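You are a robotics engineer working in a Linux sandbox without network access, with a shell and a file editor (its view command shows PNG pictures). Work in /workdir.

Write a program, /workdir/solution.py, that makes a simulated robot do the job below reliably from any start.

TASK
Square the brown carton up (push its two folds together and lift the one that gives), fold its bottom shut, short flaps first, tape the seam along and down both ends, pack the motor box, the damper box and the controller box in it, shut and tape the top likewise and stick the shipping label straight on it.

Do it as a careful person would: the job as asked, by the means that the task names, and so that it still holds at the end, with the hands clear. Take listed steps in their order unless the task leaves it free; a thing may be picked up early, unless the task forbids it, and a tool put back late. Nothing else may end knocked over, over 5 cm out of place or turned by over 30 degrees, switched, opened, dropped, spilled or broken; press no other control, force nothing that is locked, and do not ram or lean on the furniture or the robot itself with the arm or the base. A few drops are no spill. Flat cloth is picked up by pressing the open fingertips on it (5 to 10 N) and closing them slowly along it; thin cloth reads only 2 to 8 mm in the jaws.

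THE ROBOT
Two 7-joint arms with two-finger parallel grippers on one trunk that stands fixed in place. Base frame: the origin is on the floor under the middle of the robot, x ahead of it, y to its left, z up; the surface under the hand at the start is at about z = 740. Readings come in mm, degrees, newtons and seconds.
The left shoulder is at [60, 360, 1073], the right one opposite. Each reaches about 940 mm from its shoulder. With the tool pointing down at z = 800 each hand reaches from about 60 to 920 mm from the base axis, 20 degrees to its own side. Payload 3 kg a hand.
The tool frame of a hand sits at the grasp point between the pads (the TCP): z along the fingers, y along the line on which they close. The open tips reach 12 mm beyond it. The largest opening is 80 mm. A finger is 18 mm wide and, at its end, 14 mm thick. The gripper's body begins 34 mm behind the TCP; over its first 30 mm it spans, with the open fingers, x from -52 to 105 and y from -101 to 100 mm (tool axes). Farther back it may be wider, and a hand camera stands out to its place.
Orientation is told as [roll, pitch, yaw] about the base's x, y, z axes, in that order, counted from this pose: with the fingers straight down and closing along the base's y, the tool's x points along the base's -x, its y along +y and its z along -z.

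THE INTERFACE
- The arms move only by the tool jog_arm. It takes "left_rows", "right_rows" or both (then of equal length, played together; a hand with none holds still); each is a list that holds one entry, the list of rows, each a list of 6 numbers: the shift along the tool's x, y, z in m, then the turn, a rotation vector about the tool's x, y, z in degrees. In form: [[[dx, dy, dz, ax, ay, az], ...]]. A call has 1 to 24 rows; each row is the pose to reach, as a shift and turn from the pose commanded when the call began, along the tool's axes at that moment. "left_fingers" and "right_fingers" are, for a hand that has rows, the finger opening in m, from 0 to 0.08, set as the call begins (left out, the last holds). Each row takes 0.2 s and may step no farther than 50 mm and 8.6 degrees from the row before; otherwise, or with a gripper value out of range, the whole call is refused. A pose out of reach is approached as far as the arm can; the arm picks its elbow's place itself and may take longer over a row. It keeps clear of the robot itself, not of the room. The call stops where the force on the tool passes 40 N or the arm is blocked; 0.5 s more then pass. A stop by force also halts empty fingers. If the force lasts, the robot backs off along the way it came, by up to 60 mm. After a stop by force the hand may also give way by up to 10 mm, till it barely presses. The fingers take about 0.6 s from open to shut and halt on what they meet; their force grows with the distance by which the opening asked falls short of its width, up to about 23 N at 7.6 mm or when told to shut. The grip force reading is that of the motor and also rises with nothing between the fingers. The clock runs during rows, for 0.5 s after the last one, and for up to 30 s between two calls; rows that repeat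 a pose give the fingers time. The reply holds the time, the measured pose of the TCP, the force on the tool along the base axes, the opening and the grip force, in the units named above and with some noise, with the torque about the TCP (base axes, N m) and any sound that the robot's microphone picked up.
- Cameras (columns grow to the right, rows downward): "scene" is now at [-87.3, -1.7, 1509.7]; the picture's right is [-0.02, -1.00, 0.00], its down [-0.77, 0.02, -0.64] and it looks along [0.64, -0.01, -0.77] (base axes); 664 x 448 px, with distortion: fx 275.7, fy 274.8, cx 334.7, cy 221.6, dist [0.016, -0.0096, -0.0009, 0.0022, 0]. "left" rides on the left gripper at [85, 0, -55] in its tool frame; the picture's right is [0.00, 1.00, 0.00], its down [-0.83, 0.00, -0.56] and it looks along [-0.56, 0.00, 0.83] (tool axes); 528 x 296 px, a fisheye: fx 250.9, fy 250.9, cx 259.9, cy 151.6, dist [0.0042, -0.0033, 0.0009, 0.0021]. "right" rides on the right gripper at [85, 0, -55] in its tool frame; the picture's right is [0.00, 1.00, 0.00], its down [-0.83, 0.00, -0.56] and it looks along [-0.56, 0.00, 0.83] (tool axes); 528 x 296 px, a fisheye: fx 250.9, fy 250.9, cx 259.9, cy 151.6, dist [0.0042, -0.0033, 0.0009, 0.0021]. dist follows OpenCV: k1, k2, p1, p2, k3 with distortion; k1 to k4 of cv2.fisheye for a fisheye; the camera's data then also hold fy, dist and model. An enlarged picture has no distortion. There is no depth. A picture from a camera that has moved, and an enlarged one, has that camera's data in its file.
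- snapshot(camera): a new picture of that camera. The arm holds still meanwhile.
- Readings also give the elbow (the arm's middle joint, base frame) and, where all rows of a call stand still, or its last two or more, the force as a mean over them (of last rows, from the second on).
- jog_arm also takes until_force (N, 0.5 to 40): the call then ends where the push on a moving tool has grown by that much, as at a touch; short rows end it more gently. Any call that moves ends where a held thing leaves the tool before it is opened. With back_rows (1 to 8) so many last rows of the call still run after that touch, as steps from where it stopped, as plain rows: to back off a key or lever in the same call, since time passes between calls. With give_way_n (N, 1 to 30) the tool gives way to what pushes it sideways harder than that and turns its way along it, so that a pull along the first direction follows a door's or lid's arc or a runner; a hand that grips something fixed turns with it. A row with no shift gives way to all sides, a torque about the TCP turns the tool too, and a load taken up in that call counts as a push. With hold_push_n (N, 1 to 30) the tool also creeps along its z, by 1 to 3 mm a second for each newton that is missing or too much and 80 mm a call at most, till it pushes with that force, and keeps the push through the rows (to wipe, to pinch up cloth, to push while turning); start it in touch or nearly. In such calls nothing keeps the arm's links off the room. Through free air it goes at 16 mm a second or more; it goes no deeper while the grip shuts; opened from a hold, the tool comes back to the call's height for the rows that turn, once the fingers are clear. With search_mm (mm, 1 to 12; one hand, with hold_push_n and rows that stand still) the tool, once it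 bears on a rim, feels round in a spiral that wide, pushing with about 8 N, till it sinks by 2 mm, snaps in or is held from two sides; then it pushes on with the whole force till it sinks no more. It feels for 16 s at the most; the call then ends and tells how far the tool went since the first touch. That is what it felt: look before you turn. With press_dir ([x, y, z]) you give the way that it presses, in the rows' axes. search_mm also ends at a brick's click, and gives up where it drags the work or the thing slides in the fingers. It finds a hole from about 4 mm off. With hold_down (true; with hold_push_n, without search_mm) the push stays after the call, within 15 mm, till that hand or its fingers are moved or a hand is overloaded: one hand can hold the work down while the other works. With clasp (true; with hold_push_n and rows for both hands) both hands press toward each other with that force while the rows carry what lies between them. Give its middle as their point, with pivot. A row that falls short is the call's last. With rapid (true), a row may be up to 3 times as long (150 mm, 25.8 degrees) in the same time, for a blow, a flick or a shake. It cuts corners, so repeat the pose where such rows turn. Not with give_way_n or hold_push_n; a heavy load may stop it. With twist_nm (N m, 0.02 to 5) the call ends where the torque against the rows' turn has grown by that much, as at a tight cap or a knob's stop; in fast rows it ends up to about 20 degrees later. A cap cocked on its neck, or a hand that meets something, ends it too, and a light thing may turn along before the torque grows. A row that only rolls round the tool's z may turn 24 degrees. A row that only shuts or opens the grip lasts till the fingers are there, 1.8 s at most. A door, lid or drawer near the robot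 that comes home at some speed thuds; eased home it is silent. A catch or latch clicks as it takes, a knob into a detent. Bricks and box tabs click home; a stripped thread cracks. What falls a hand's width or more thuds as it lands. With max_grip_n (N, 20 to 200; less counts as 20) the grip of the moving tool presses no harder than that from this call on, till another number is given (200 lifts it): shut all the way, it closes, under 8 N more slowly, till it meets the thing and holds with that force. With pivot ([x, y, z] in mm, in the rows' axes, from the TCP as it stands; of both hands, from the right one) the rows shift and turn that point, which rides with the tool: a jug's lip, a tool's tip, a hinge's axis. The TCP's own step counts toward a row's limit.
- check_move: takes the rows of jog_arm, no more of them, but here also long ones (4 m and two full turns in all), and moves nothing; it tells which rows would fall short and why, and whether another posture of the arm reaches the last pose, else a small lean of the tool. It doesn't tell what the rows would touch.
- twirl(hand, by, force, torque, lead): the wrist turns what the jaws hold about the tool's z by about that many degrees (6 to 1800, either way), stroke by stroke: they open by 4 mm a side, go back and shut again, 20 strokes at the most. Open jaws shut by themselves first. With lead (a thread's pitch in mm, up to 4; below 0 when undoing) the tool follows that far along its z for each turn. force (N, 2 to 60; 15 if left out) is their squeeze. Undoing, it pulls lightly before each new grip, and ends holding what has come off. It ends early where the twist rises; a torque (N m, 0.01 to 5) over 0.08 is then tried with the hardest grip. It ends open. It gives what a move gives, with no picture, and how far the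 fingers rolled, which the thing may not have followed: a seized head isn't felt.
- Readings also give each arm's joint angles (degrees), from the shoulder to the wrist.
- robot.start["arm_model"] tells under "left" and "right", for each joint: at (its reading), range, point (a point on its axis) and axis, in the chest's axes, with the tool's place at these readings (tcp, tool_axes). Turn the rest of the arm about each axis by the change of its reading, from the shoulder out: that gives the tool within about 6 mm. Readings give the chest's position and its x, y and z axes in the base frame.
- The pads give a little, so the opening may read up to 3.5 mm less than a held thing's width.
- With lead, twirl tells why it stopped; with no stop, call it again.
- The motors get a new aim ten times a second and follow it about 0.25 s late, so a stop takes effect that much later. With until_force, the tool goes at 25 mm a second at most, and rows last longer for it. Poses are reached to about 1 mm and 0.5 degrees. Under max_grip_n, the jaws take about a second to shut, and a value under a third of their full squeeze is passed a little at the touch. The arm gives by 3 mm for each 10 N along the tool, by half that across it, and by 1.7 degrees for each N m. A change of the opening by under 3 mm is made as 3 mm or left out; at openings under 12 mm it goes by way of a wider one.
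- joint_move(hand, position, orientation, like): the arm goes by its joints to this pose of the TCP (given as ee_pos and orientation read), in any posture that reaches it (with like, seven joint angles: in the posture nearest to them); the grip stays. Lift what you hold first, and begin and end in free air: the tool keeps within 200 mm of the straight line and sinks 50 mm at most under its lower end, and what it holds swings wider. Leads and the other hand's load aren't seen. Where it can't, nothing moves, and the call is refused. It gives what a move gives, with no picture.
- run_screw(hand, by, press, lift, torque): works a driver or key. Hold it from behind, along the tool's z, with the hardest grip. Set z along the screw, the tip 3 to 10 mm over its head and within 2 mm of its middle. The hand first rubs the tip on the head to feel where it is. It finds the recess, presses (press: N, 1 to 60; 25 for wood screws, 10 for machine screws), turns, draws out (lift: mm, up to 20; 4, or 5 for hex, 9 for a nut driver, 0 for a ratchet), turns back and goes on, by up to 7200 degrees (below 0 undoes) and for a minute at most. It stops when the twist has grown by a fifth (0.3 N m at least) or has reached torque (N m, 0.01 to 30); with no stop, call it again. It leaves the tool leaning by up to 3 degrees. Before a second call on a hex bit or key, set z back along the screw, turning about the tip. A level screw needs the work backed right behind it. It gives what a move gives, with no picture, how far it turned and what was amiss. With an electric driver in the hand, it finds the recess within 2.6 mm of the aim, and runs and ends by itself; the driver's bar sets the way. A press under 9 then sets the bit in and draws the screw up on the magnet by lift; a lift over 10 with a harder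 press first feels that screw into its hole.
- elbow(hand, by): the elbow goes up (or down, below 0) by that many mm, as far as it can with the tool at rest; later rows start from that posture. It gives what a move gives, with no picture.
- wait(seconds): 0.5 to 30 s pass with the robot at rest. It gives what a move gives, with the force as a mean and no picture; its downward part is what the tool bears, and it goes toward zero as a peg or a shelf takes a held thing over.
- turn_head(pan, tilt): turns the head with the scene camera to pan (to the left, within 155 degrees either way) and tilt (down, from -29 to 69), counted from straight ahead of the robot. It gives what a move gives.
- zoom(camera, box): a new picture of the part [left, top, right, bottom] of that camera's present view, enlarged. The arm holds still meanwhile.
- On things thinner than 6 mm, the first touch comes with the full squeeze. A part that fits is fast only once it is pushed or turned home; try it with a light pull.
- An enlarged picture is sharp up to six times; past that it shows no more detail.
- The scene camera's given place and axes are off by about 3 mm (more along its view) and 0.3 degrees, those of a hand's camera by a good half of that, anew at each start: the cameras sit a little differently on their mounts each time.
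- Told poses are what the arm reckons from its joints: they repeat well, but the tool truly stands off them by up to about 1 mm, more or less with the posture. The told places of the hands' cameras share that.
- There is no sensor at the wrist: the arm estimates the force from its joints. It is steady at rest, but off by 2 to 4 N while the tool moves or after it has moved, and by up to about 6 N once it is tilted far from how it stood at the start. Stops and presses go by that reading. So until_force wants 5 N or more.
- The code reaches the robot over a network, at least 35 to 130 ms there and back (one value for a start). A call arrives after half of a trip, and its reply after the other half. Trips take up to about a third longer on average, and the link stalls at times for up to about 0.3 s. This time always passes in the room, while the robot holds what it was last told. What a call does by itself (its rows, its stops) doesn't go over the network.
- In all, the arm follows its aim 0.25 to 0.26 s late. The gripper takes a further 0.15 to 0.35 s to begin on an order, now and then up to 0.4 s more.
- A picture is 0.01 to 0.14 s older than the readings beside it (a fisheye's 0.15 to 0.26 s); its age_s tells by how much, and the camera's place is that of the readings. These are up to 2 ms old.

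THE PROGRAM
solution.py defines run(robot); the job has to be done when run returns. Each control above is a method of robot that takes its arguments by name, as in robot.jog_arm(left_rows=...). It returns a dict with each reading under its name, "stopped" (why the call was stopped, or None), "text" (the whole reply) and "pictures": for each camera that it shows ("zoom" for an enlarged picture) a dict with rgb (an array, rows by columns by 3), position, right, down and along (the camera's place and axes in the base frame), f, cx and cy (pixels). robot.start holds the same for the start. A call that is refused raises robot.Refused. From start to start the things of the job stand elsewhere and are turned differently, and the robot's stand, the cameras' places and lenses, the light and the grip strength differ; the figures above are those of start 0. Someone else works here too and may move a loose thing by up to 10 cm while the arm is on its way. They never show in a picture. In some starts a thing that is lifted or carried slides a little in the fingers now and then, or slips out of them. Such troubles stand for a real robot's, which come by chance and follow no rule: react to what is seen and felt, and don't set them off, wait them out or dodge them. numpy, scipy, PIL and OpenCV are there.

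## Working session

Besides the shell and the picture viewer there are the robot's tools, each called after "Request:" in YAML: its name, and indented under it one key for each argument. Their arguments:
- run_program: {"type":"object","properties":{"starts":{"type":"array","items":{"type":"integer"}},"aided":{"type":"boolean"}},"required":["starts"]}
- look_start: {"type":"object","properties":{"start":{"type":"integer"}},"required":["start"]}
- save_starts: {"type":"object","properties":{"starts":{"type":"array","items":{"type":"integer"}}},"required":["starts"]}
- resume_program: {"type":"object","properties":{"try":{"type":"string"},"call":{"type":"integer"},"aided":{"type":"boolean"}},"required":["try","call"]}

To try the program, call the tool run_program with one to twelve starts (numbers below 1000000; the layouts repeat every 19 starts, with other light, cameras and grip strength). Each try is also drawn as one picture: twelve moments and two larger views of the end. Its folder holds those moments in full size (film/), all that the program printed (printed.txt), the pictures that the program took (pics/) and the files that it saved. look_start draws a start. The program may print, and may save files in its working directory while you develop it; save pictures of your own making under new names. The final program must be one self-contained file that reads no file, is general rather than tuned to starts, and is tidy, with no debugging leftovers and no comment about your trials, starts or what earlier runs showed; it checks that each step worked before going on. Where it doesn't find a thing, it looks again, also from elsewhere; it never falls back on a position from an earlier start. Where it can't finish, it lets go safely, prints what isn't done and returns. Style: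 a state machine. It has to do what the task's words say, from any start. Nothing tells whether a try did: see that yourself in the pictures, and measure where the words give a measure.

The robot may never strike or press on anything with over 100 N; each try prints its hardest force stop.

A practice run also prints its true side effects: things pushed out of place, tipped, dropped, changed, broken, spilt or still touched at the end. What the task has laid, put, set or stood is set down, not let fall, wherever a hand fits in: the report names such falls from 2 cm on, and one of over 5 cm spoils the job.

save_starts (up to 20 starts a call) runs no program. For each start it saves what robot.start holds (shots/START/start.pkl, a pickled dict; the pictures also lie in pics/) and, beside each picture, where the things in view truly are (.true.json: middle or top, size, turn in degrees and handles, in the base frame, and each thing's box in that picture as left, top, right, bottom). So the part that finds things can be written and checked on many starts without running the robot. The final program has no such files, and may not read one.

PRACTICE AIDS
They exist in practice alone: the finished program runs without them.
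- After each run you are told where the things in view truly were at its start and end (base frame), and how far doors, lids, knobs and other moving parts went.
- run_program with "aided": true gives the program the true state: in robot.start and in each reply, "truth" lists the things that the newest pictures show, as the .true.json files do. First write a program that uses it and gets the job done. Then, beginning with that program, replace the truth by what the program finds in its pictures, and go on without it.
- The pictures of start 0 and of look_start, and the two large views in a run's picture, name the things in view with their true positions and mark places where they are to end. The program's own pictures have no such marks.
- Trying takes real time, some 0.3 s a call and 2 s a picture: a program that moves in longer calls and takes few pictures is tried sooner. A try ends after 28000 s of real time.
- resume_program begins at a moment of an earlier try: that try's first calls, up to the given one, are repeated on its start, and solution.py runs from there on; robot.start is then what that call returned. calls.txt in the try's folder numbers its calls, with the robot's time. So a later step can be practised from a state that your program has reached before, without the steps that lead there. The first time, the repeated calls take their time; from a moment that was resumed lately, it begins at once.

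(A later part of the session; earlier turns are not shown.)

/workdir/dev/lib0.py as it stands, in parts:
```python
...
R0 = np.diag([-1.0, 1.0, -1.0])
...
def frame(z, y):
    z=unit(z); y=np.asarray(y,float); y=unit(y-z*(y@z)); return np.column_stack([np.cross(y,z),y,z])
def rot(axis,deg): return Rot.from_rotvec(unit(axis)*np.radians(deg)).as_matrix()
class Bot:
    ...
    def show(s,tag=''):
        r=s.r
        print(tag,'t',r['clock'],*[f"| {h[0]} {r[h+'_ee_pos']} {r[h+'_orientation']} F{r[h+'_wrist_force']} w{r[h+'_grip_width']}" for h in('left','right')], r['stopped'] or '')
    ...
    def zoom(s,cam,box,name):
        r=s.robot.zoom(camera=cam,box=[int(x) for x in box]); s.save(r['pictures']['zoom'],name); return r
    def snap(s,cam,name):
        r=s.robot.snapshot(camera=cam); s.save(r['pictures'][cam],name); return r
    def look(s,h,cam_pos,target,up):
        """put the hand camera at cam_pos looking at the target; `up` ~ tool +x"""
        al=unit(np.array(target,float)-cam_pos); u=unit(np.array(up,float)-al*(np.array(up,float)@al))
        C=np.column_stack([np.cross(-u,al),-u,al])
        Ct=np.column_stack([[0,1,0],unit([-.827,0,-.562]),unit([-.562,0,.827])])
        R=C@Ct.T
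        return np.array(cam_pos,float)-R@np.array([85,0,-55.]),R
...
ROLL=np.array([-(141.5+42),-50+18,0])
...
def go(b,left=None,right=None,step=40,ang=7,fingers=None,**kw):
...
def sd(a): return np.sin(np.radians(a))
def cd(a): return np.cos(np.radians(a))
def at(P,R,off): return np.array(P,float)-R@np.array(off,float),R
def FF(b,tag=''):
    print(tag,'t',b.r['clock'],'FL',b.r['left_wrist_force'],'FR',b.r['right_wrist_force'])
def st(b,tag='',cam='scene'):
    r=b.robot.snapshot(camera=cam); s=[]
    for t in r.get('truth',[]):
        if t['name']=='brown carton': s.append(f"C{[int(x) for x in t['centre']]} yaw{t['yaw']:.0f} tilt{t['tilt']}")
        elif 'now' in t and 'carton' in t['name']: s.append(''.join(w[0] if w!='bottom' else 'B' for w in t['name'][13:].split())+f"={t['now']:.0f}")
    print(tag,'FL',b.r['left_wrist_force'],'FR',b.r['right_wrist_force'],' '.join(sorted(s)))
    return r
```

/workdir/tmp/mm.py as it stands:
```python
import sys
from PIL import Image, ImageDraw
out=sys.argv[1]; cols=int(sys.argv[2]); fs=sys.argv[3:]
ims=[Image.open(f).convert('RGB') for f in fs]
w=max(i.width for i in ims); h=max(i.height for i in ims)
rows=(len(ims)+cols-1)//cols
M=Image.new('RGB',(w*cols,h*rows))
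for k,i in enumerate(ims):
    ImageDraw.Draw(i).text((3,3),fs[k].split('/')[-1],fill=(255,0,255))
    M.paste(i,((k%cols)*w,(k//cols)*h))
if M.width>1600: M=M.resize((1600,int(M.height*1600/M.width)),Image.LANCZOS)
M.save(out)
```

```bash
cd /workdir; python tmp/mm.py tmp/a.png 2 runs/019_start5/z?.png runs/019_start5/film/11*.png
```

```text
(no output)
```

View /workdir/tmp/a.png

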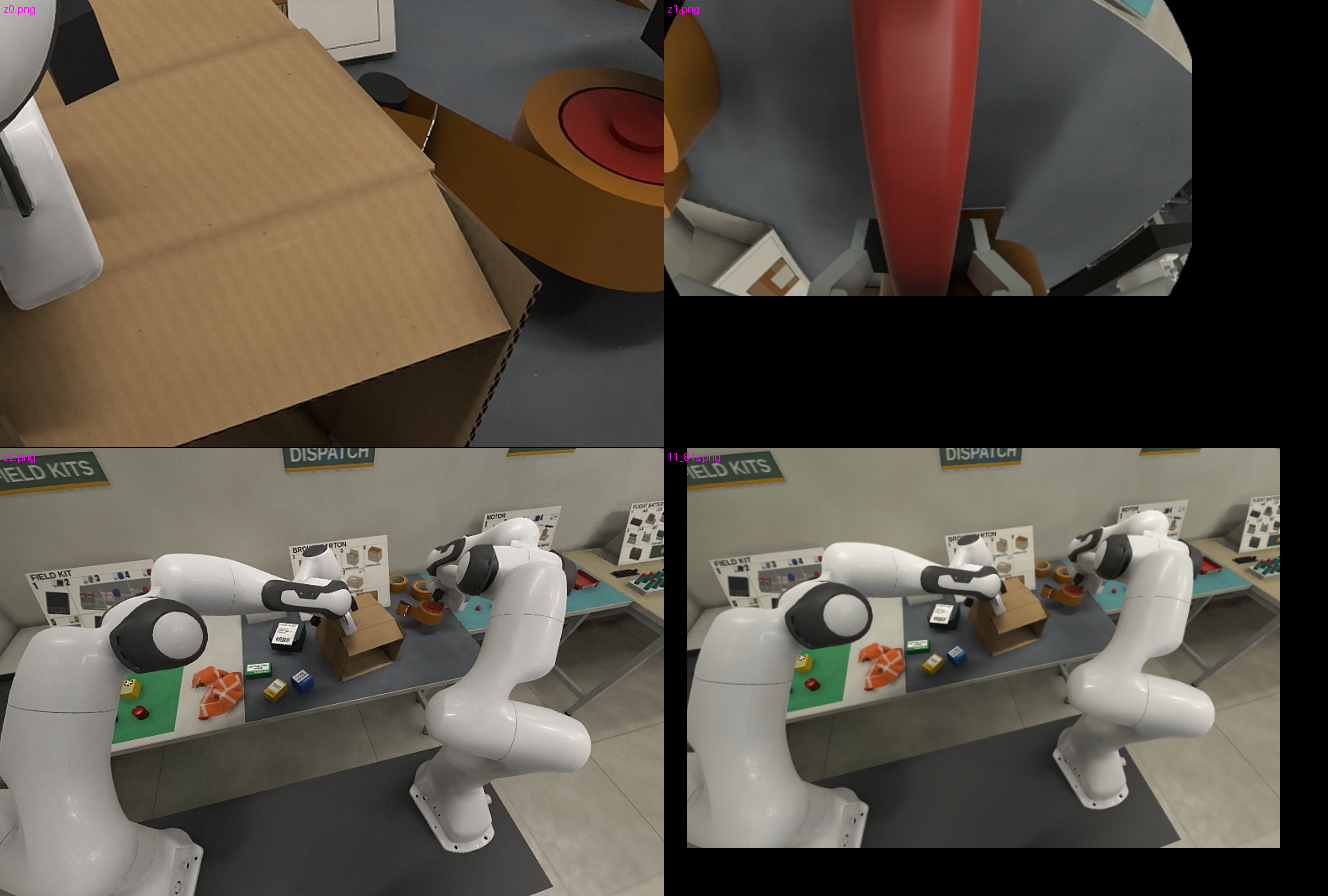

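```bash
cd /workdir; tail -2 runs/019_start5/calls.txt; cat > dev/t.py <<'EOF'
def run(robot):
    b=Bot(robot)
    p,R=b.cmd['right']
    G=np.array([603,-654,769.]); gx=np.array([cd(11),sd(11),0]); gy=np.cross(Z,gx); RG=frame(-Z,gy); q=G-42*gx-18*gy
    go(b,right=[(p+100*Z,R),(q+150*Z,RG),(q+20*Z,RG)]); go(b,right=[(q+1*Z,RG)],step=6); go(b,right=[(q+Z,RG)]*2,fingers={'right':60})
    go(b,right=[(q+150*Z,RG)])
    R=rot(X,25)@frame(-Z,X)
    go(b,right=[([650,-520,880],R)]); b.show()
    b.snap('right','z1')
EOF
cat dev/lib0.py dev/t.py > solution.py
```

```text
58 80.8 s snapshot
59 80.9 s snapshot
```

Request:
resume_program:
  try: "019_start5"
  call: 57
  aided: true

```text
start 5: the program ran to its end; ended at 93 s after 6 calls; force stops 0; side effects: ship carton back is still touched; picture: runs/020_start5/film.png
truly, at the start (base frame, mm): brown carton middle [605.0, -264.0, 742.0], turned -85.0 degrees; motor box middle [489.0, -48.0, 765.0], turned 121.0 degrees; brown carton inside top [561.0, -268.0, 818.0], turned -85.0 degrees; damper box middle [478.0, 47.0, 757.0], turned 40.0 degrees; controller box middle [583.0, 98.0, 755.0], turned 84.0 degrees; shipping label middle [697.0, -33.0, 815.0], turned -106.0 degrees; brown carton back bottom flap middle [529.0, -421.0, 751.0], turned to 0.0 degrees (shut 90.0, open 0.0); brown carton back wall middle [618.0, -414.0, 751.0], turned to 178.0 degrees (shut 90.0, open 0.0); brown carton front bottom flap middle [517.0, -272.0, 742.0], turned to 0.0 degrees (shut 90.0, open 0.0); landing cloth middle [545.0, 239.0, 760.0], its own corners [[571.0, 339.0, 741.0], [606.0, 260.0, 756.0], [576.0, 188.0, 782.0], [428.0, 276.0, 741.0]], 23% lying open; brown carton left bottom flap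 middle [518.0, -236.0, 748.0], turned to 0.0 degrees (shut 90.0, open 0.0); brown carton back top flap middle [706.0, -406.0, 751.0], turned to 0.0 degrees (shut 90.0, open 0.0); brown carton left wall middle [603.0, -229.0, 748.0], turned to 2.0 degrees (shut 90.0, open 0.0); brown carton front top flap middle [694.0, -257.0, 742.0], turned to 0.0 degrees (shut 90.0, open 0.0); label feeder middle [723.0, -40.0, 777.0], turned -106.0 degrees; brown carton left top flap middle [687.0, -222.0, 748.0], turned to 0.0 degrees (shut 90.0, open 0.0)
truly, at the end (base frame, mm): brown carton middle [611.0, -268.0, 742.0], turned -79.0 degrees; motor box middle [489.0, -48.0, 765.0], turned 121.0 degrees; damper box middle [478.0, 47.0, 757.0], turned 40.0 degrees; controller box middle [583.0, 98.0, 755.0], turned 84.0 degrees; shipping label middle [694.0, -22.0, 815.0], turned -112.0 degrees; brown carton back wall middle [615.0, -293.0, 893.0], turned to 99.5 degrees (shut 90.0, open 0.0); brown carton back bottom flap middle [531.0, -309.0, 878.0], turned to 23.4 degrees (shut 90.0, open 0.0); brown carton left wall middle [592.0, -171.0, 818.0], turned to 80.5 degrees (shut 90.0, open 0.0); brown carton back top flap middle [702.0, -276.0, 894.0], turned to -1.1 degrees (shut 90.0, open 0.0); brown carton left bottom flap middle [508.0, -187.0, 818.0], turned to 0.0 degrees (shut 90.0, open 0.0); brown carton right wall middle [634.0, -390.0, 817.0], turned to 80.5 degrees (shut 90.0, open 0.0); brown carton left top flap middle [675.0, -155.0, 818.0], turned to 1.5 degrees (shut 90.0, open 0.0); brown carton right bottom flap middle [551.0, -407.0, 817.0], turned to -1.4 degrees (shut 90.0, open 0.0); red tape gun middle [602.0, -655.0, 769.0], turned 11.0 degrees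; brown carton right top flap middle [717.0, -374.0, 817.0], turned to -0.0 degrees (shut 90.0, open 0.0); brown carton front bottom flap middle [523.0, -285.0, 742.0], turned to 1.1 degrees (shut 90.0, open 0.0)
truly, parts that move: brown carton back bottom flap turns from 90 (shut) to 0 (open) degrees: 0 at the start, 0 to 23.5 on the way, 23.4 at the end; brown carton back wall turns from 90 (shut) to 0 (open) degrees: 178 at the start, 98.8 to 178 on the way, 99.5 at the end; brown carton front bottom flap turns from 90 (shut) to 0 (open) degrees: 0 at the start, 0 to 1.2 on the way, 1.1 at the end; brown carton left bottom flap turns from 90 (shut) to 0 (open) degrees: 0 at the start, 0 to 0 on the way, 0 at the end; brown carton back top flap turns from 90 (shut) to 0 (open) degrees: 0 at the start, -1.1 to 0 on the way, -1.1 at the end; brown carton left wall turns from 90 (shut) to 0 (open) degrees: 2 at the start, 2 to 81.2 on the way, 80.5 at the end; brown carton front top flap turns from 90 (shut) to 0 (open) degrees: 0 at the start, 0 to 1.2 on the way, 1.1 at the end; brown carton left top flap turns from 90 (shut) to 0 (open) degrees: 0 at the start, 0 to 1.5 on the way, 1.5 at the end
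 t 93.1 | l [593.3, -233.7, 909.6] [0.1, -20.4, -88.9] F[1.4, -1.6, 10.3] w60.1 | r [650.2, -520.1, 880.9] [-0.1, 24.9, -90.4] F[-0.6, -1.4, -1.0] w59.8
```

View /workdir/runs/020_start5/z1.png

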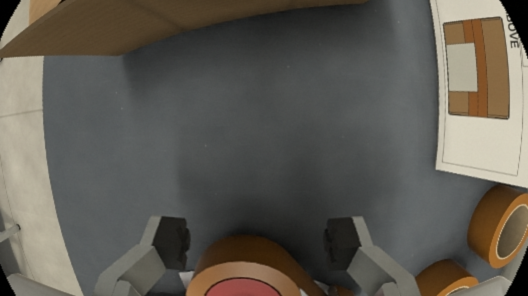

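```bash
cd /workdir; cat > dev/t.py <<'EOF'
def run(robot):
    b=Bot(robot)
    go(b,right=[([600,-540,950],R0),b.look('right',np.array([660,-620,900.]),[634,-390,817],Z-Y)]); b.show()
    b.snap('right','z1')
EOF
cat dev/lib0.py dev/t.py > solution.py; tail -2 runs/020_start5/calls.txt
```

```text
62 93.1 s jog_arm
63 93.1 s snapshot
```

Request:
resume_program:
  try: "020_start5"
  call: 62
  aided: true

```text
start 5: the program ran to its end; ended at 100 s after 3 calls; force stops 0; side effects: ship carton back is still touched; picture: runs/021_start5/film.png
truly, at the start (base frame, mm): brown carton middle [605.0, -264.0, 742.0], turned -85.0 degrees; motor box middle [489.0, -48.0, 765.0], turned 121.0 degrees; brown carton inside top [561.0, -268.0, 818.0], turned -85.0 degrees; damper box middle [478.0, 47.0, 757.0], turned 40.0 degrees; controller box middle [583.0, 98.0, 755.0], turned 84.0 degrees; shipping label middle [697.0, -33.0, 815.0], turned -106.0 degrees; brown carton back bottom flap middle [529.0, -421.0, 751.0], turned to 0.0 degrees (shut 90.0, open 0.0); brown carton back wall middle [618.0, -414.0, 751.0], turned to 178.0 degrees (shut 90.0, open 0.0); brown carton front bottom flap middle [517.0, -272.0, 742.0], turned to 0.0 degrees (shut 90.0, open 0.0); landing cloth middle [545.0, 239.0, 760.0], its own corners [[571.0, 339.0, 741.0], [606.0, 260.0, 756.0], [576.0, 188.0, 782.0], [428.0, 276.0, 741.0]], 23% lying open; brown carton left bottom flap middle [518.0, -236.0, 748.0], turned to 0.0 degrees (shut 90.0, open 0.0); brown carton back top flap middle [706.0, -406.0, 751.0], turned to 0.0 degrees (shut 90.0, open 0.0); brown carton left wall middle [603.0, -229.0, 748.0], turned to 2.0 degrees (shut 90.0, open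 0.0); brown carton front top flap middle [694.0, -257.0, 742.0], turned to 0.0 degrees (shut 90.0, open 0.0); label feeder middle [723.0, -40.0, 777.0], turned -106.0 degrees; brown carton left top flap middle [687.0, -222.0, 748.0], turned to 0.0 degrees (shut 90.0, open 0.0)
truly, at the end (base frame, mm): brown carton middle [610.0, -268.0, 742.0], turned -79.0 degrees; motor box middle [489.0, -48.0, 765.0], turned 121.0 degrees; damper box middle [478.0, 47.0, 757.0], turned 40.0 degrees; controller box middle [583.0, 98.0, 755.0], turned 84.0 degrees; shipping label middle [694.0, -22.0, 815.0], turned -112.0 degrees; brown carton back wall middle [615.0, -293.0, 893.0], turned to 99.7 degrees (shut 90.0, open 0.0); brown carton back bottom flap middle [531.0, -309.0, 878.0], turned to 23.4 degrees (shut 90.0, open 0.0); brown carton left wall middle [592.0, -171.0, 818.0], turned to 80.3 degrees (shut 90.0, open 0.0); brown carton back top flap middle [702.0, -276.0, 894.0], turned to -1.1 degrees (shut 90.0, open 0.0); brown carton left bottom flap middle [508.0, -187.0, 818.0], turned to 0.0 degrees (shut 90.0, open 0.0); red tape gun middle [602.0, -655.0, 769.0], turned 11.0 degrees; brown carton left top flap middle [675.0, -155.0, 818.0], turned to 1.5 degrees (shut 90.0, open 0.0); brown carton right wall middle [634.0, -390.0, 817.0], turned to 80.3 degrees (shut 90.0, open 0.0); brown carton right bottom flap middle [551.0, -407.0, 817.0], turned to -1.4 degrees (shut 90.0, open 0.0); brown carton front bottom flap middle [523.0, -285.0, 742.0], turned to 1.1 degrees (shut 90.0, open 0.0); brown carton right top flap middle [717.0, -374.0, 817.0], turned to -0.0 degrees (shut 90.0, open 0.0)
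truly, parts that move: brown carton back bottom flap turns from 90 (shut) to 0 (open) degrees: 0 at the start, 0 to 23.4 on the way, 23.4 at the end; brown carton back wall turns from 90 (shut) to 0 (open) degrees: 178 at the start, 99.5 to 178 on the way, 99.7 at the end; brown carton front bottom flap turns from 90 (shut) to 0 (open) degrees: 0 at the start, 0 to 1.1 on the way, 1.1 at the end; brown carton left bottom flap turns from 90 (shut) to 0 (open) degrees: 0 at the start, 0 to 0 on the way, 0 at the end; brown carton back top flap turns from 90 (shut) to 0 (open) degrees: 0 at the start, -1.1 to 0 on the way, -1.1 at the end; brown carton left wall turns from 90 (shut) to 0 (open) degrees: 2 at the start, 2 to 80.5 on the way, 80.3 at the end; brown carton front top flap turns from 90 (shut) to 0 (open) degrees: 0 at the start, 0 to 1.1 on the way, 1.1 at the end; brown carton left top flap turns from 90 (shut) to 0 (open) degrees: 0 at the start, 0 to 1.5 on the way, 1.5 at the end
SHORT ['right hand out of reach, approached as far as the arm can: row 3 (row 3: the arm is stretched; short by 10.0 mm and 9.0 degrees)']
STOP None
 t 99.9 | l [593.3, -233.8, 909.5] [0.1, -20.4, -88.9] F[1.4, -0.7, 11.7] w60.1 | r [639.9, -543.9, 868.6] [55.1, 60.5, -3.8] F[-0.9, -1.9, -1.5] w59.8
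```

View /workdir/runs/021_start5/z1.png

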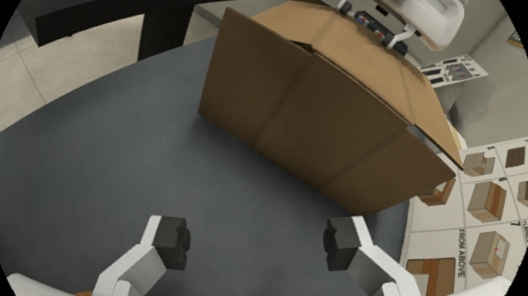

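```bash
cd /workdir; cat >> dev/lib0.py <<'EOF'
def sz(b,P,half,name):
    c=b.robot.snapshot(camera='scene')['pictures']['scene']; d=np.array(P)-c['position']; z=d@c['along']
    x=c['f']*(d@c['right'])/z+c['cx']; y=c['f']*(d@c['down'])/z+c['cy']; h=c['f']*half/z
    return b.zoom('scene',(max(0,x-1.48*h),max(0,y-h),min(663,x+1.48*h),min(447,y+h)),name)
EOF
cat > dev/t.py <<'EOF'
def run(robot):
    b=Bot(robot)
    C=np.array([611,-269,740.]); u=np.array([cd(-79),sd(-79),0]); v=np.cross(Z,u)
    P=lambda a,z,w=0: C+a*u+z*Z+w*v
    p,R=b.cmd['left']; go(b,left=[(p-14*Z+3*u,R)],step=3)
    th=81; n=u*sd(th)-Z*cd(th); up=u*cd(th)+Z*sd(th)
    def G(w,d,psi=0):
        R=frame(-up,-v); R=rot(up,psi)@R
        return at(P(110,3.5,w)+75*up+(3.5+12+d)*n,R,ROLL)
    go(b,right=[G(-30,60)],step=30)
    for k,(psi,w0,w1) in enumerate(((0,5,60),(40,-45,20),(-35,5,60))):
        go(b,right=[G(w0,40,psi),G(w0,10,psi)],step=30)
        go(b,right=[G(w0,-11,psi)],step=3); b.r=robot.wait(seconds=2); FF(b,'touch')
        go(b,right=[G(w1,-11,psi)],step=4); st(b,'rolled')
        go(b,right=[G(w1+15,45,psi)],step=5); FF(b,'off')
        sz(b,P(150,80,0),110,f'z{k}')
EOF
cat dev/lib0.py dev/t.py > solution.py
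```

```text
(no output)
```

Request:
resume_program:
  try: "018_start5"
  call: 43
  aided: true

```text
start 5: the program ran to its end; ended at 110 s after 26 calls; force stops 0; side effects: ship carton back is still touched; ship gun is still touched; picture: runs/022_start5/film.png
truly, at the start (base frame, mm): brown carton middle [605.0, -264.0, 742.0], turned -85.0 degrees; motor box middle [489.0, -48.0, 765.0], turned 121.0 degrees; brown carton inside top [561.0, -268.0, 818.0], turned -85.0 degrees; damper box middle [478.0, 47.0, 757.0], turned 40.0 degrees; controller box middle [583.0, 98.0, 755.0], turned 84.0 degrees; shipping label middle [697.0, -33.0, 815.0], turned -106.0 degrees; brown carton back bottom flap middle [529.0, -421.0, 751.0], turned to 0.0 degrees (shut 90.0, open 0.0); brown carton back wall middle [618.0, -414.0, 751.0], turned to 178.0 degrees (shut 90.0, open 0.0); brown carton front bottom flap middle [517.0, -272.0, 742.0], turned to 0.0 degrees (shut 90.0, open 0.0); landing cloth middle [545.0, 239.0, 760.0], its own corners [[571.0, 339.0, 741.0], [606.0, 260.0, 756.0], [576.0, 188.0, 782.0], [428.0, 276.0, 741.0]], 23% lying open; brown carton left bottom flap middle [518.0, -236.0, 748.0], turned to 0.0 degrees (shut 90.0, open 0.0); brown carton back top flap middle [706.0, -406.0, 751.0], turned to 0.0 degrees (shut 90.0, open 0.0); brown carton left wall middle [603.0, -229.0, 748.0], turned to 2.0 degrees (shut 90.0, open 0.0); brown carton front top flap middle [694.0, -257.0, 742.0], turned to 0.0 degrees (shut 90.0, open 0.0); label feeder middle [723.0, -40.0, 777.0], turned -106.0 degrees; brown carton left top flap middle [687.0, -222.0, 748.0], turned to 0.0 degrees (shut 90.0, open 0.0)
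truly, at the end (base frame, mm): brown carton middle [612.0, -259.0, 742.0], turned -76.0 degrees; motor box middle [489.0, -48.0, 765.0], turned 121.0 degrees; damper box middle [478.0, 47.0, 757.0], turned 40.0 degrees; controller box middle [583.0, 98.0, 755.0], turned 84.0 degrees; shipping label middle [694.0, -22.0, 815.0], turned -112.0 degrees; brown carton back wall middle [620.0, -294.0, 891.0], turned to 103.9 degrees (shut 90.0, open 0.0); red tape gun middle [616.0, -542.0, 792.0], turned 66.0 degrees; brown carton back bottom flap middle [537.0, -314.0, 876.0], turned to 22.5 degrees (shut 90.0, open 0.0); brown carton left wall middle [590.0, -168.0, 817.0], turned to 76.1 degrees (shut 90.0, open 0.0); brown carton back top flap middle [707.0, -273.0, 892.0], turned to -1.1 degrees (shut 90.0, open 0.0); brown carton left bottom flap middle [507.0, -188.0, 817.0], turned to 0.0 degrees (shut 90.0, open 0.0); brown carton left top flap middle [673.0, -148.0, 817.0], turned to 1.5 degrees (shut 90.0, open 0.0); brown carton right wall middle [643.0, -385.0, 816.0], turned to 76.1 degrees (shut 90.0, open 0.0); brown carton front bottom flap middle [526.0, -280.0, 742.0], turned to 1.1 degrees (shut 90.0, open 0.0); brown carton right bottom flap middle [561.0, -407.0, 815.0], turned to -2.8 degrees (shut 90.0, open 0.0); label feeder middle [718.0, -31.0, 777.0], turned -112.0 degrees
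truly, parts that move: brown carton back bottom flap turns from 90 (shut) to 0 (open) degrees: 0 at the start, 0 to 23.5 on the way, 22.5 at the end; brown carton back wall turns from 90 (shut) to 0 (open) degrees: 178 at the start, 98.8 to 178 on the way, 103.9 at the end; brown carton front bottom flap turns from 90 (shut) to 0 (open) degrees: 0 at the start, 0 to 1.2 on the way, 1.1 at the end; brown carton left bottom flap turns from 90 (shut) to 0 (open) degrees: 0 at the start, 0 to 0 on the way, 0 at the end; brown carton back top flap turns from 90 (shut) to 0 (open) degrees: 0 at the start, -1.1 to 0 on the way, -1.1 at the end; brown carton left wall turns from 90 (shut) to 0 (open) degrees: 2 at the start, 2 to 81.2 on the way, 76.1 at the end; brown carton front top flap turns from 90 (shut) to 0 (open) degrees: 0 at the start, 0 to 1.2 on the way, 1.1 at the end; brown carton left top flap turns from 90 (shut) to 0 (open) degrees: 0 at the start, 0 to 1.5 on the way, 1.5 at the end
touch t 75.3 FL [-4.8, 7.0, 23.1] FR [3.8, -18.6, -7.9]
rolled FL [1.8, 2.9, 21.0] FR [1.1, -9.0, -4.3] C[617, -261, 742] yaw-75 tilt0 bBf=23 btf=-1 bw=102 fBf=1 ftf=1 lBf=0 ltf=2 lw=78 rBf=-2 rw=78
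off t 81.7 FL [4.7, -2.0, 20.4] FR [-1.3, 0.2, -3.1]
touch t 88.7 FL [0.2, 4.7, 22.6] FR [3.6, -12.0, -6.2]
rolled FL [2.0, 0.6, 20.9] FR [0.9, -7.0, -6.0] C[613, -261, 742] yaw-76 tilt0 bBf=23 btf=-1 bw=103 fBf=1 ftf=1 lBf=0 ltf=2 lw=77 rtf=-0 rw=77
off t 95.7 FL [3.7, -3.4, 19.5] FR [-1.8, 1.7, -3.5]
touch t 103.6 FL [-0.5, 2.8, 21.4] FR [2.3, -9.4, -7.5]
rolled FL [2.0, -1.6, 20.0] FR [-0.9, -4.7, -4.3] C[612, -259, 742] yaw-76 tilt0 bBf=22 btf=-1 bw=104 fBf=1 ftf=1 lBf=0 ltf=2 lw=76 rBf=-3 rw=76
off t 110.0 FL [3.3, -3.5, 19.1] FR [-0.7, 1.2, -3.7]
```

```bash
cd /workdir; python tmp/mm.py tmp/a.png 2 runs/022_start5/z?.png runs/022_start5/film/11*.png
```

```text
(no output)
```

View /workdir/tmp/a.png

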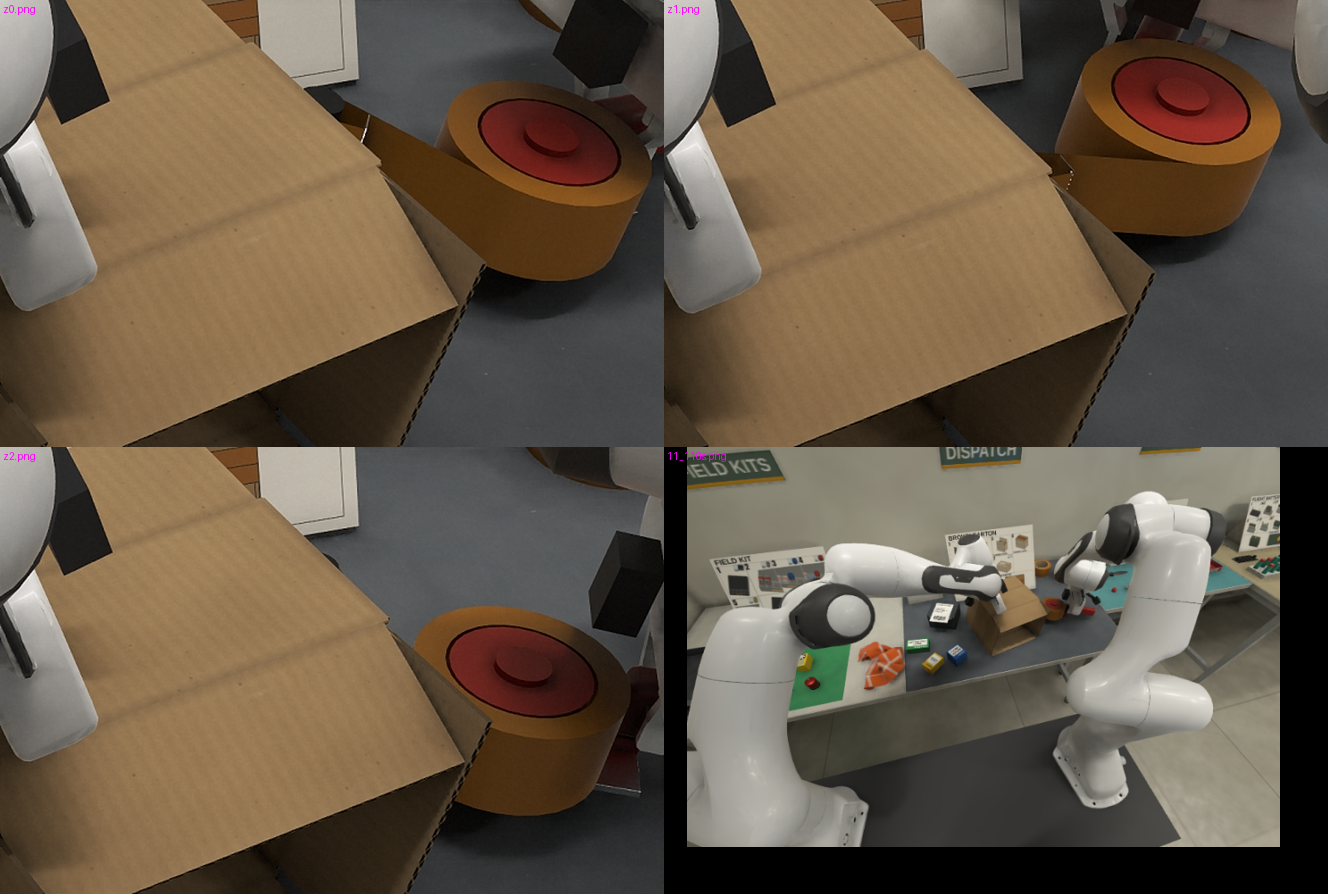

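```bash
cd /workdir; cat > dev/t.py <<'EOF'
def run(robot):
    b=Bot(robot)
    C=np.array([593,-278,740.]); u=np.array([cd(-89),sd(-89),0]); v=np.cross(Z,u)
    P=lambda a,z,w=0: C+a*u+z*Z+w*v
    go(b,left=[([450,150,1050],R0)])
    RH=frame(v,-Z); RV=frame(-Z,-v)
    g=P(16.5,154.4,-105)
    go(b,right=[(P(16,300,-100),R0),(P(16,280,-150),RV),(P(16,200,-170),frame(v-Z,-v)),(g-50*v,RH)],fingers={'right':40}); b.show(); print(b.r['right_joint angles'],b.r['right_elbow'])
    go(b,right=[(g,RH)],step=15); go(b,right=[(g,RH)],fingers={'right':0}); b.show(); st(b,'pinch')
    mid=RH.T@(P(8,78,0)-g)
    go(b,right=[at(P(8,170,0),RH,mid)],step=20); st(b,'up')
    go(b,right=[at(P(8,175,-20*a/90),rot(u,-a)@RH,mid) for a in range(15,91,15)],step=30); st(b,'hang'); print(b.r['right_joint angles'],b.r['right_elbow'])
    go(b,right=[at([540,-220,740+170],rot(Z,-a)@RV,mid) for a in range(15,92,19)],step=30); r=st(b,'yawed'); b.show()
    print([t for t in r['truth'] if 'carton' in t['name']])
EOF
cat dev/lib0.py dev/t.py > solution.py
```

```text
(no output)
```

Request:
resume_program:
  try: "017_start5"
  call: 25
  aided: true

```text
start 5: the program ran to its end; ended at 66 s after 13 calls; force stops 0; side effects: ship carton back bottom is still touched; picture: runs/023_start5/film.png
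truly, at the start (base frame, mm): brown carton middle [605.0, -264.0, 742.0], turned -85.0 degrees; motor box middle [489.0, -48.0, 765.0], turned 121.0 degrees; brown carton inside top [561.0, -268.0, 818.0], turned -85.0 degrees; damper box middle [478.0, 47.0, 757.0], turned 40.0 degrees; controller box middle [583.0, 98.0, 755.0], turned 84.0 degrees; shipping label middle [697.0, -33.0, 815.0], turned -106.0 degrees; brown carton back bottom flap middle [529.0, -421.0, 751.0], turned to 0.0 degrees (shut 90.0, open 0.0); brown carton back wall middle [618.0, -414.0, 751.0], turned to 178.0 degrees (shut 90.0, open 0.0); brown carton front bottom flap middle [517.0, -272.0, 742.0], turned to 0.0 degrees (shut 90.0, open 0.0); landing cloth middle [545.0, 239.0, 760.0], its own corners [[571.0, 339.0, 741.0], [606.0, 260.0, 756.0], [576.0, 188.0, 782.0], [428.0, 276.0, 741.0]], 23% lying open; brown carton left bottom flap middle [518.0, -236.0, 748.0], turned to 0.0 degrees (shut 90.0, open 0.0); brown carton back top flap middle [706.0, -406.0, 751.0], turned to 0.0 degrees (shut 90.0, open 0.0); brown carton left wall middle [603.0, -229.0, 748.0], turned to 2.0 degrees (shut 90.0, open 0.0); brown carton front top flap middle [694.0, -257.0, 742.0], turned to 0.0 degrees (shut 90.0, open 0.0); label feeder middle [723.0, -40.0, 777.0], turned -106.0 degrees; brown carton left top flap middle [687.0, -222.0, 748.0], turned to 0.0 degrees (shut 90.0, open 0.0)
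truly, at the end (base frame, mm): brown carton middle [575.0, -178.0, 859.0], turned -180.0 degrees; motor box middle [489.0, -48.0, 765.0], turned 121.0 degrees; brown carton inside top [576.0, -233.0, 928.0], turned -180.0 degrees; damper box middle [478.0, 47.0, 757.0], turned 40.0 degrees; controller box middle [583.0, 98.0, 755.0], turned 84.0 degrees; shipping label middle [694.0, -22.0, 815.0], turned -112.0 degrees; brown carton back bottom flap middle [532.0, -296.0, 998.0], turned to -21.4 degrees (shut 90.0, open 0.0); brown carton back wall middle [531.0, -315.0, 913.0], turned to 107.5 degrees (shut 90.0, open 0.0); brown carton right bottom flap middle [442.0, -215.0, 966.0], turned to 0.0 degrees (shut 90.0, open 0.0); brown carton left bottom flap middle [665.0, -215.0, 964.0], turned to 0.0 degrees (shut 90.0, open 0.0); brown carton right wall middle [441.0, -246.0, 887.0], turned to 72.5 degrees (shut 90.0, open 0.0); brown carton front bottom flap middle [575.0, -146.0, 942.0], turned to 1.2 degrees (shut 90.0, open 0.0); brown carton back top flap middle [531.0, -348.0, 830.0], turned to -1.2 degrees (shut 90.0, open 0.0); brown carton left wall middle [665.0, -246.0, 885.0], turned to 72.5 degrees (shut 90.0, open 0.0); brown carton right top flap middle [441.0, -277.0, 807.0], turned to 1.0 degrees (shut 90.0, open 0.0); brown carton left top flap middle [664.0, -277.0, 806.0], turned to -0.2 degrees (shut 90.0, open 0.0)
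truly, parts that move: brown carton back bottom flap turns from 90 (shut) to 0 (open) degrees: 0 at the start, -22 to 1.6 on the way, -21.4 at the end; brown carton back wall turns from 90 (shut) to 0 (open) degrees: 178 at the start, 96.3 to 178 on the way, 107.5 at the end; brown carton front bottom flap turns from 90 (shut) to 0 (open) degrees: 0 at the start, 0 to 1.2 on the way, 1.2 at the end; brown carton left bottom flap turns from 90 (shut) to 0 (open) degrees: 0 at the start, 0 to 0 on the way, 0 at the end; brown carton back top flap turns from 90 (shut) to 0 (open) degrees: 0 at the start, -1.3 to 0 on the way, -1.2 at the end; brown carton left wall turns from 90 (shut) to 0 (open) degrees: 2 at the start, 2 to 83.7 on the way, 72.5 at the end; brown carton front top flap turns from 90 (shut) to 0 (open) degrees: 0 at the start, 0 to 1.4 on the way, 1.3 at the end; brown carton left top flap turns from 90 (shut) to 0 (open) degrees: 0 at the start, -0.2 to 1.6 on the way, -0.2 at the end
4, -296.3, 1015.3] [0.2, 0.2, 0.3] F[-0.3, 0.0, -1.2] w3.1 
[{'name': 'brown carton', 'centre': [575.0, -177.0, 859.0], 'size': [220.0, 101.0, 4.0], 'yaw': -180.0, 'tilt': 69, 'foot_top_z': [810.0, 908.0]}, {'name': 'brown carton inside', 'top': [576.0, -233.0, 928.0], 'size': [208.0, 138.0], 'yaw': -180.0}, {'name': 'brown carton back bottom flap', 'centre': [532.0, -296.0, 998.0], 'handles': [[496.0, -297.0, 1028.0]], 'moves': 'turns', 'axis': [-1.0, -0.01, 0.01], 'pivot': [531.0, -296.0, 960.0], 'now': -21.4, 'shut_open': [90.0, 0.0]}, {'name': 'brown carton back wall', 'centre': [531.0, -314.0, 913.0], 'moves': 'turns', 'axis': [0.01, 0.36, 0.93], 'pivot': [421.0, -313.0, 913.0], 'now': 107.5, 'shut_open': [90.0, 0.0]}, {'name': 'brown carton right bottom flap', 'centre':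 [442.0, -215.0, 966.0], 'handles': [[449.0, -183.0, 985.0]], 'moves': 'turns', 'axis': [0.29, 0.89, -0.35], 'pivot': [441.0, -229.0, 930.0], 'now': 0.0, 'shut_open': [90.0, 0.0]}, {'name': 'brown carton left bottom flap', 'centre': [665.0, -215.0, 964.0], 'handles': [[658.0, -226.0, 1000.0]], 'moves': 'turns', 'axis': [-0.29, -0.89, 0.35], 'pivot': [665.0, -229.0, 929.0], 'now': 0.0, 'shut_open': [90.0, 0.0]}, {'name': 'brown carton right wall', 'centre': [441.0, -246.0, 887.0], 'moves': 'turns', 'axis': [0.01, 0.36, 0.93], 'pivot': [465.0, -180.0, 861.0], 'now': 72.5, 'shut_open': [90.0, 0.0]}, {'name': 'brown carton front bottom flap', 'centre': [575.0, -146.0, 942.0], 'handles': [[611.0, -136.0, 970.0]], 'moves': 'turns', 'axis': [1.0, 0.01, -0.01], 'pivot': [575.0, -159.0, 906.0], 'now': 1.2, 'shut_open': [90.0, 0.0]}, {'name': 'brown carton back top flap', 'centre': [530.0, -347.0, 830.0], 'handles': [[530.0, -359.0, 803.0]], 'moves': 'turns', 'axis': [1.0, 0.01, -0.01], 'pivot': [531.0, -333.0, 865.0], 'now': -1.2, 'shut_open': [90.0, 0.0]}, {'name': 'brown carton left wall', 'centre': [665.0, -246.0, 885.0], 'moves': 'turns', 'axis': [0.01, 0.36, 0.93], 'pivot': [641.0, -312.0, 911.0], 'now': 72.5, 'shut_open': [90.0, 0.0]}, {'name': 'brown carton right top flap', 'centre': [441.0, -277.0, 808.0], 'handles': [[442.0, -288.0, 780.0]], 'moves': 'turns', 'axis': [-0.29, -0.89, 0.35], 'pivot': [441.0, -263.0, 843.0], 'now': 1.0, 'shut_open': [90.0, 0.0]}, {'name': 'brown carton left top flap', 'centre': [664.0, -277.0, 806.0], 'handles': [[664.0, -288.0, 778.0]], 'moves': 'turns', 'axis': [0.29, 0.89, -0.35], 'pivot': [664.0, -263.0, 841.0], 'now': -0.2, 'shut_open': [90.0, 0.0]}]
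```

```bash
cd /workdir; cut -c1-260 runs/023_start5/printed.txt | head -12; cut -c1-60 runs/023_start5/calls.txt | tail -14
```

```text
SHORT ["right hand out of reach, approached as far as the arm can: row 7 (row 7: the arm would meet the robot's body; short by 4.0 mm and 4.0 degrees)"]
STOP None
 t 52.8 | l [450.0, 150.2, 1049.8] [-0.2, -0.3, 0.0] F[-0.4, -0.7, -0.1] w60.1 | r [435.0, -297.7, 904.8] [-80.1, -0.2, 91.3] F[0.0, -0.5, -2.2] w39.9 
[-57.1, -31.3, 93.3, 173.6, -152.5, 59.8, 116.1] [37.9, -174.1, 1340.8]
 t 55.4 | l [450.0, 150.0, 1049.8] [-0.2, -0.3, 0.0] F[0.5, -1.1, 0.2] w60.1 | r [488.2, -296.5, 894.4] [-90.1, 0.0, 90.9] F[-1.9, -1.7, -2.2] w3.1 
pinch FL [0.5, -1.1, 0.2] FR [-1.9, -1.7, -2.2] bBf=0 btf=-1 bw=96 lBf=0 ltf=2 lw=84 rBf=0 rw=84
up FL [0.0, -0.6, 0.1] FR [-0.7, -0.8, -3.4] C[587, -278, 830] yaw-88 tilt2 bBf=2 btf=-1 bw=96 fBf=1 lBf=0 ltf=2 lw=84 rBf=0 rw=84
SHORT ['right hand out of reach, approached as far as the arm can: row 2 (row 2: joint 5, 7 at its end (1 is at the shoulder); short by 10.0 mm and 4.0 degrees)']
STOP None
hang FL [0.4, -0.5, 0.1] FR [-1.0, -0.5, -3.3] C[579, -278, 833] yaw-89 tilt8 bBf=2 btf=-1 bw=96 fBf=1 ftf=1 lBf=0 ltf=2 lw=84 rBf=0 rw=84
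[-47.8, -39.6, 72.7, 165.6, -163.5, 46.1, 118.3] [-3.7, -172.0, 1332.0]
yawed FL [-0.1, -1.7, 0.5] FR [-0.3, 0.0, -1.2] C[575, -177, 859] yaw-180 tilt69 bBf=-21 btf=-1 bw=108 fBf=1 lBf=0 ltf=-0 lw=72 rBf=0 rtf=1 rw=72
25 39.6 s wait
26 42.6 s jog_arm
27 49.1 s jog_arm
28 52.8 s jog_arm
29 54.2 s jog_arm
30 55.4 s jog_arm
31 55.4 s snapshot
32 57.0 s jog_arm
33 57.1 s snapshot
34 58.0 s jog_arm
35 58.1 s snapshot
36 64.9 s jog_arm
37 65.7 s jog_arm
38 65.7 s snapshot
```

View /workdir/runs/023_start5/film.png

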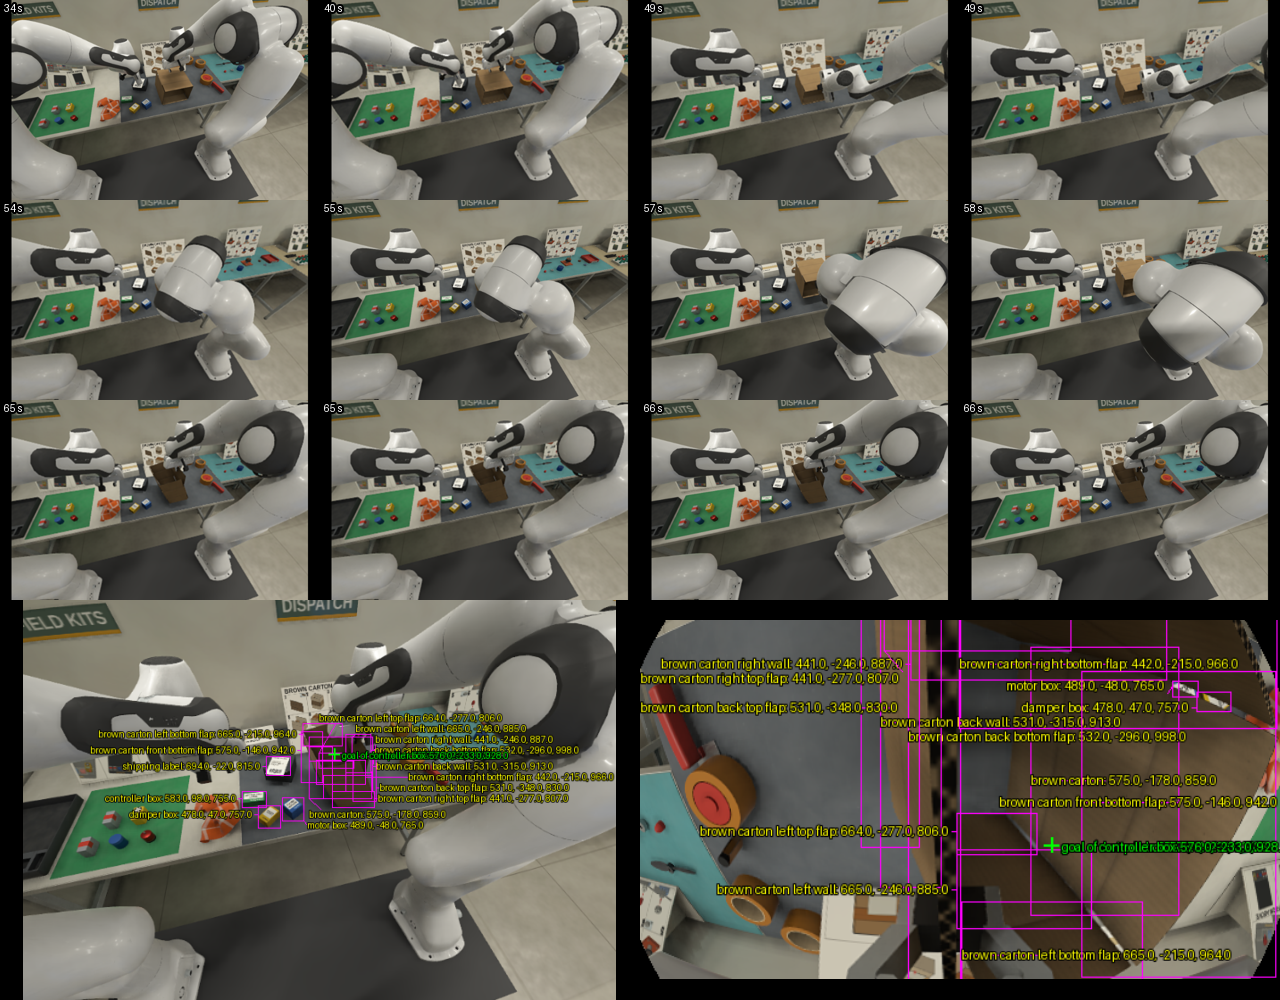

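```bash
cd /workdir; cat >> dev/lib0.py <<'EOF'
def claspR(n,d,beta=45):
    z=-(n*cd(beta)+d*sd(beta)); x=n*sd(beta)-d*cd(beta)
    return np.column_stack([x,np.cross(z,x),z])
def J(b): print('   J',np.round(b.r['left_joint angles']).astype(int).tolist(),np.round(b.r['right_joint angles']).astype(int).tolist())
def flip(b,M,n,half,grip,z1,M1,a0=62,lift=185,w=60):
    """M carton centre, n left normal, grip=(toward robot, up) offset"""
    f=np.cross(n,Z)
    def hands(Mc,a,gap):
        Q=rot(n,a); d=Q@(Z*cd(a0)-f*sd(a0)); g=Mc+Q@(-f*grip[0]+Z*grip[1])
        return [at(g+s*n*(half+gap),claspR(s*n,d),[-9,0,12]) for s in (1,-1)]
    def run(W,**k): return go(b,left=[x[0] for x in W],right=[x[1] for x in W],**k)
    run([hands(M+150*Z,0,40),hands(M+40*Z,0,25),hands(M,0,15)],fingers={'left':w,'right':w}); J(b)
    run([hands(M,0,-3.5)],step=4); st(b,'clasp')
    up=np.array([M[0],M[1],740+lift]); up1=np.array([M1[0],M1[1],740+lift])
    run([hands(up,0,-3.5)]+[hands(up+(up1-up)*a/90,a,-3.5) for a in range(10,91,10)],step=25,ang=6); st(b,'turned'); J(b)
    E=np.array([M1[0],M1[1],z1])
    run([hands(E+8*Z,90,-3.5)],step=20); run([hands(E,90,-3.5)],step=4); st(b,'down')
    run([hands(E,90,12)],step=5); run([hands(E+30*Z,90,40),hands(E+150*Z,60,60)]); st(b,'free')
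EOF
cat > dev/t.py <<'EOF'
def run(robot):
    b=Bot(robot)
    C=np.array([593,-278,740.]); u=np.array([cd(-89),sd(-89),0]); v=np.cross(Z,u)
    P=lambda a,z,w=0: C+a*u+z*Z+w*v
    flip(b,P(8,78,0),-u,113.5,(0,28),740+127,[560,-250])
    print([t for t in robot.snapshot(camera='scene')['truth'] if 'carton' in t['name'] and 'flap' not in t['name']])
EOF
cat dev/lib0.py dev/t.py > solution.py
```

```text
(no output)
```

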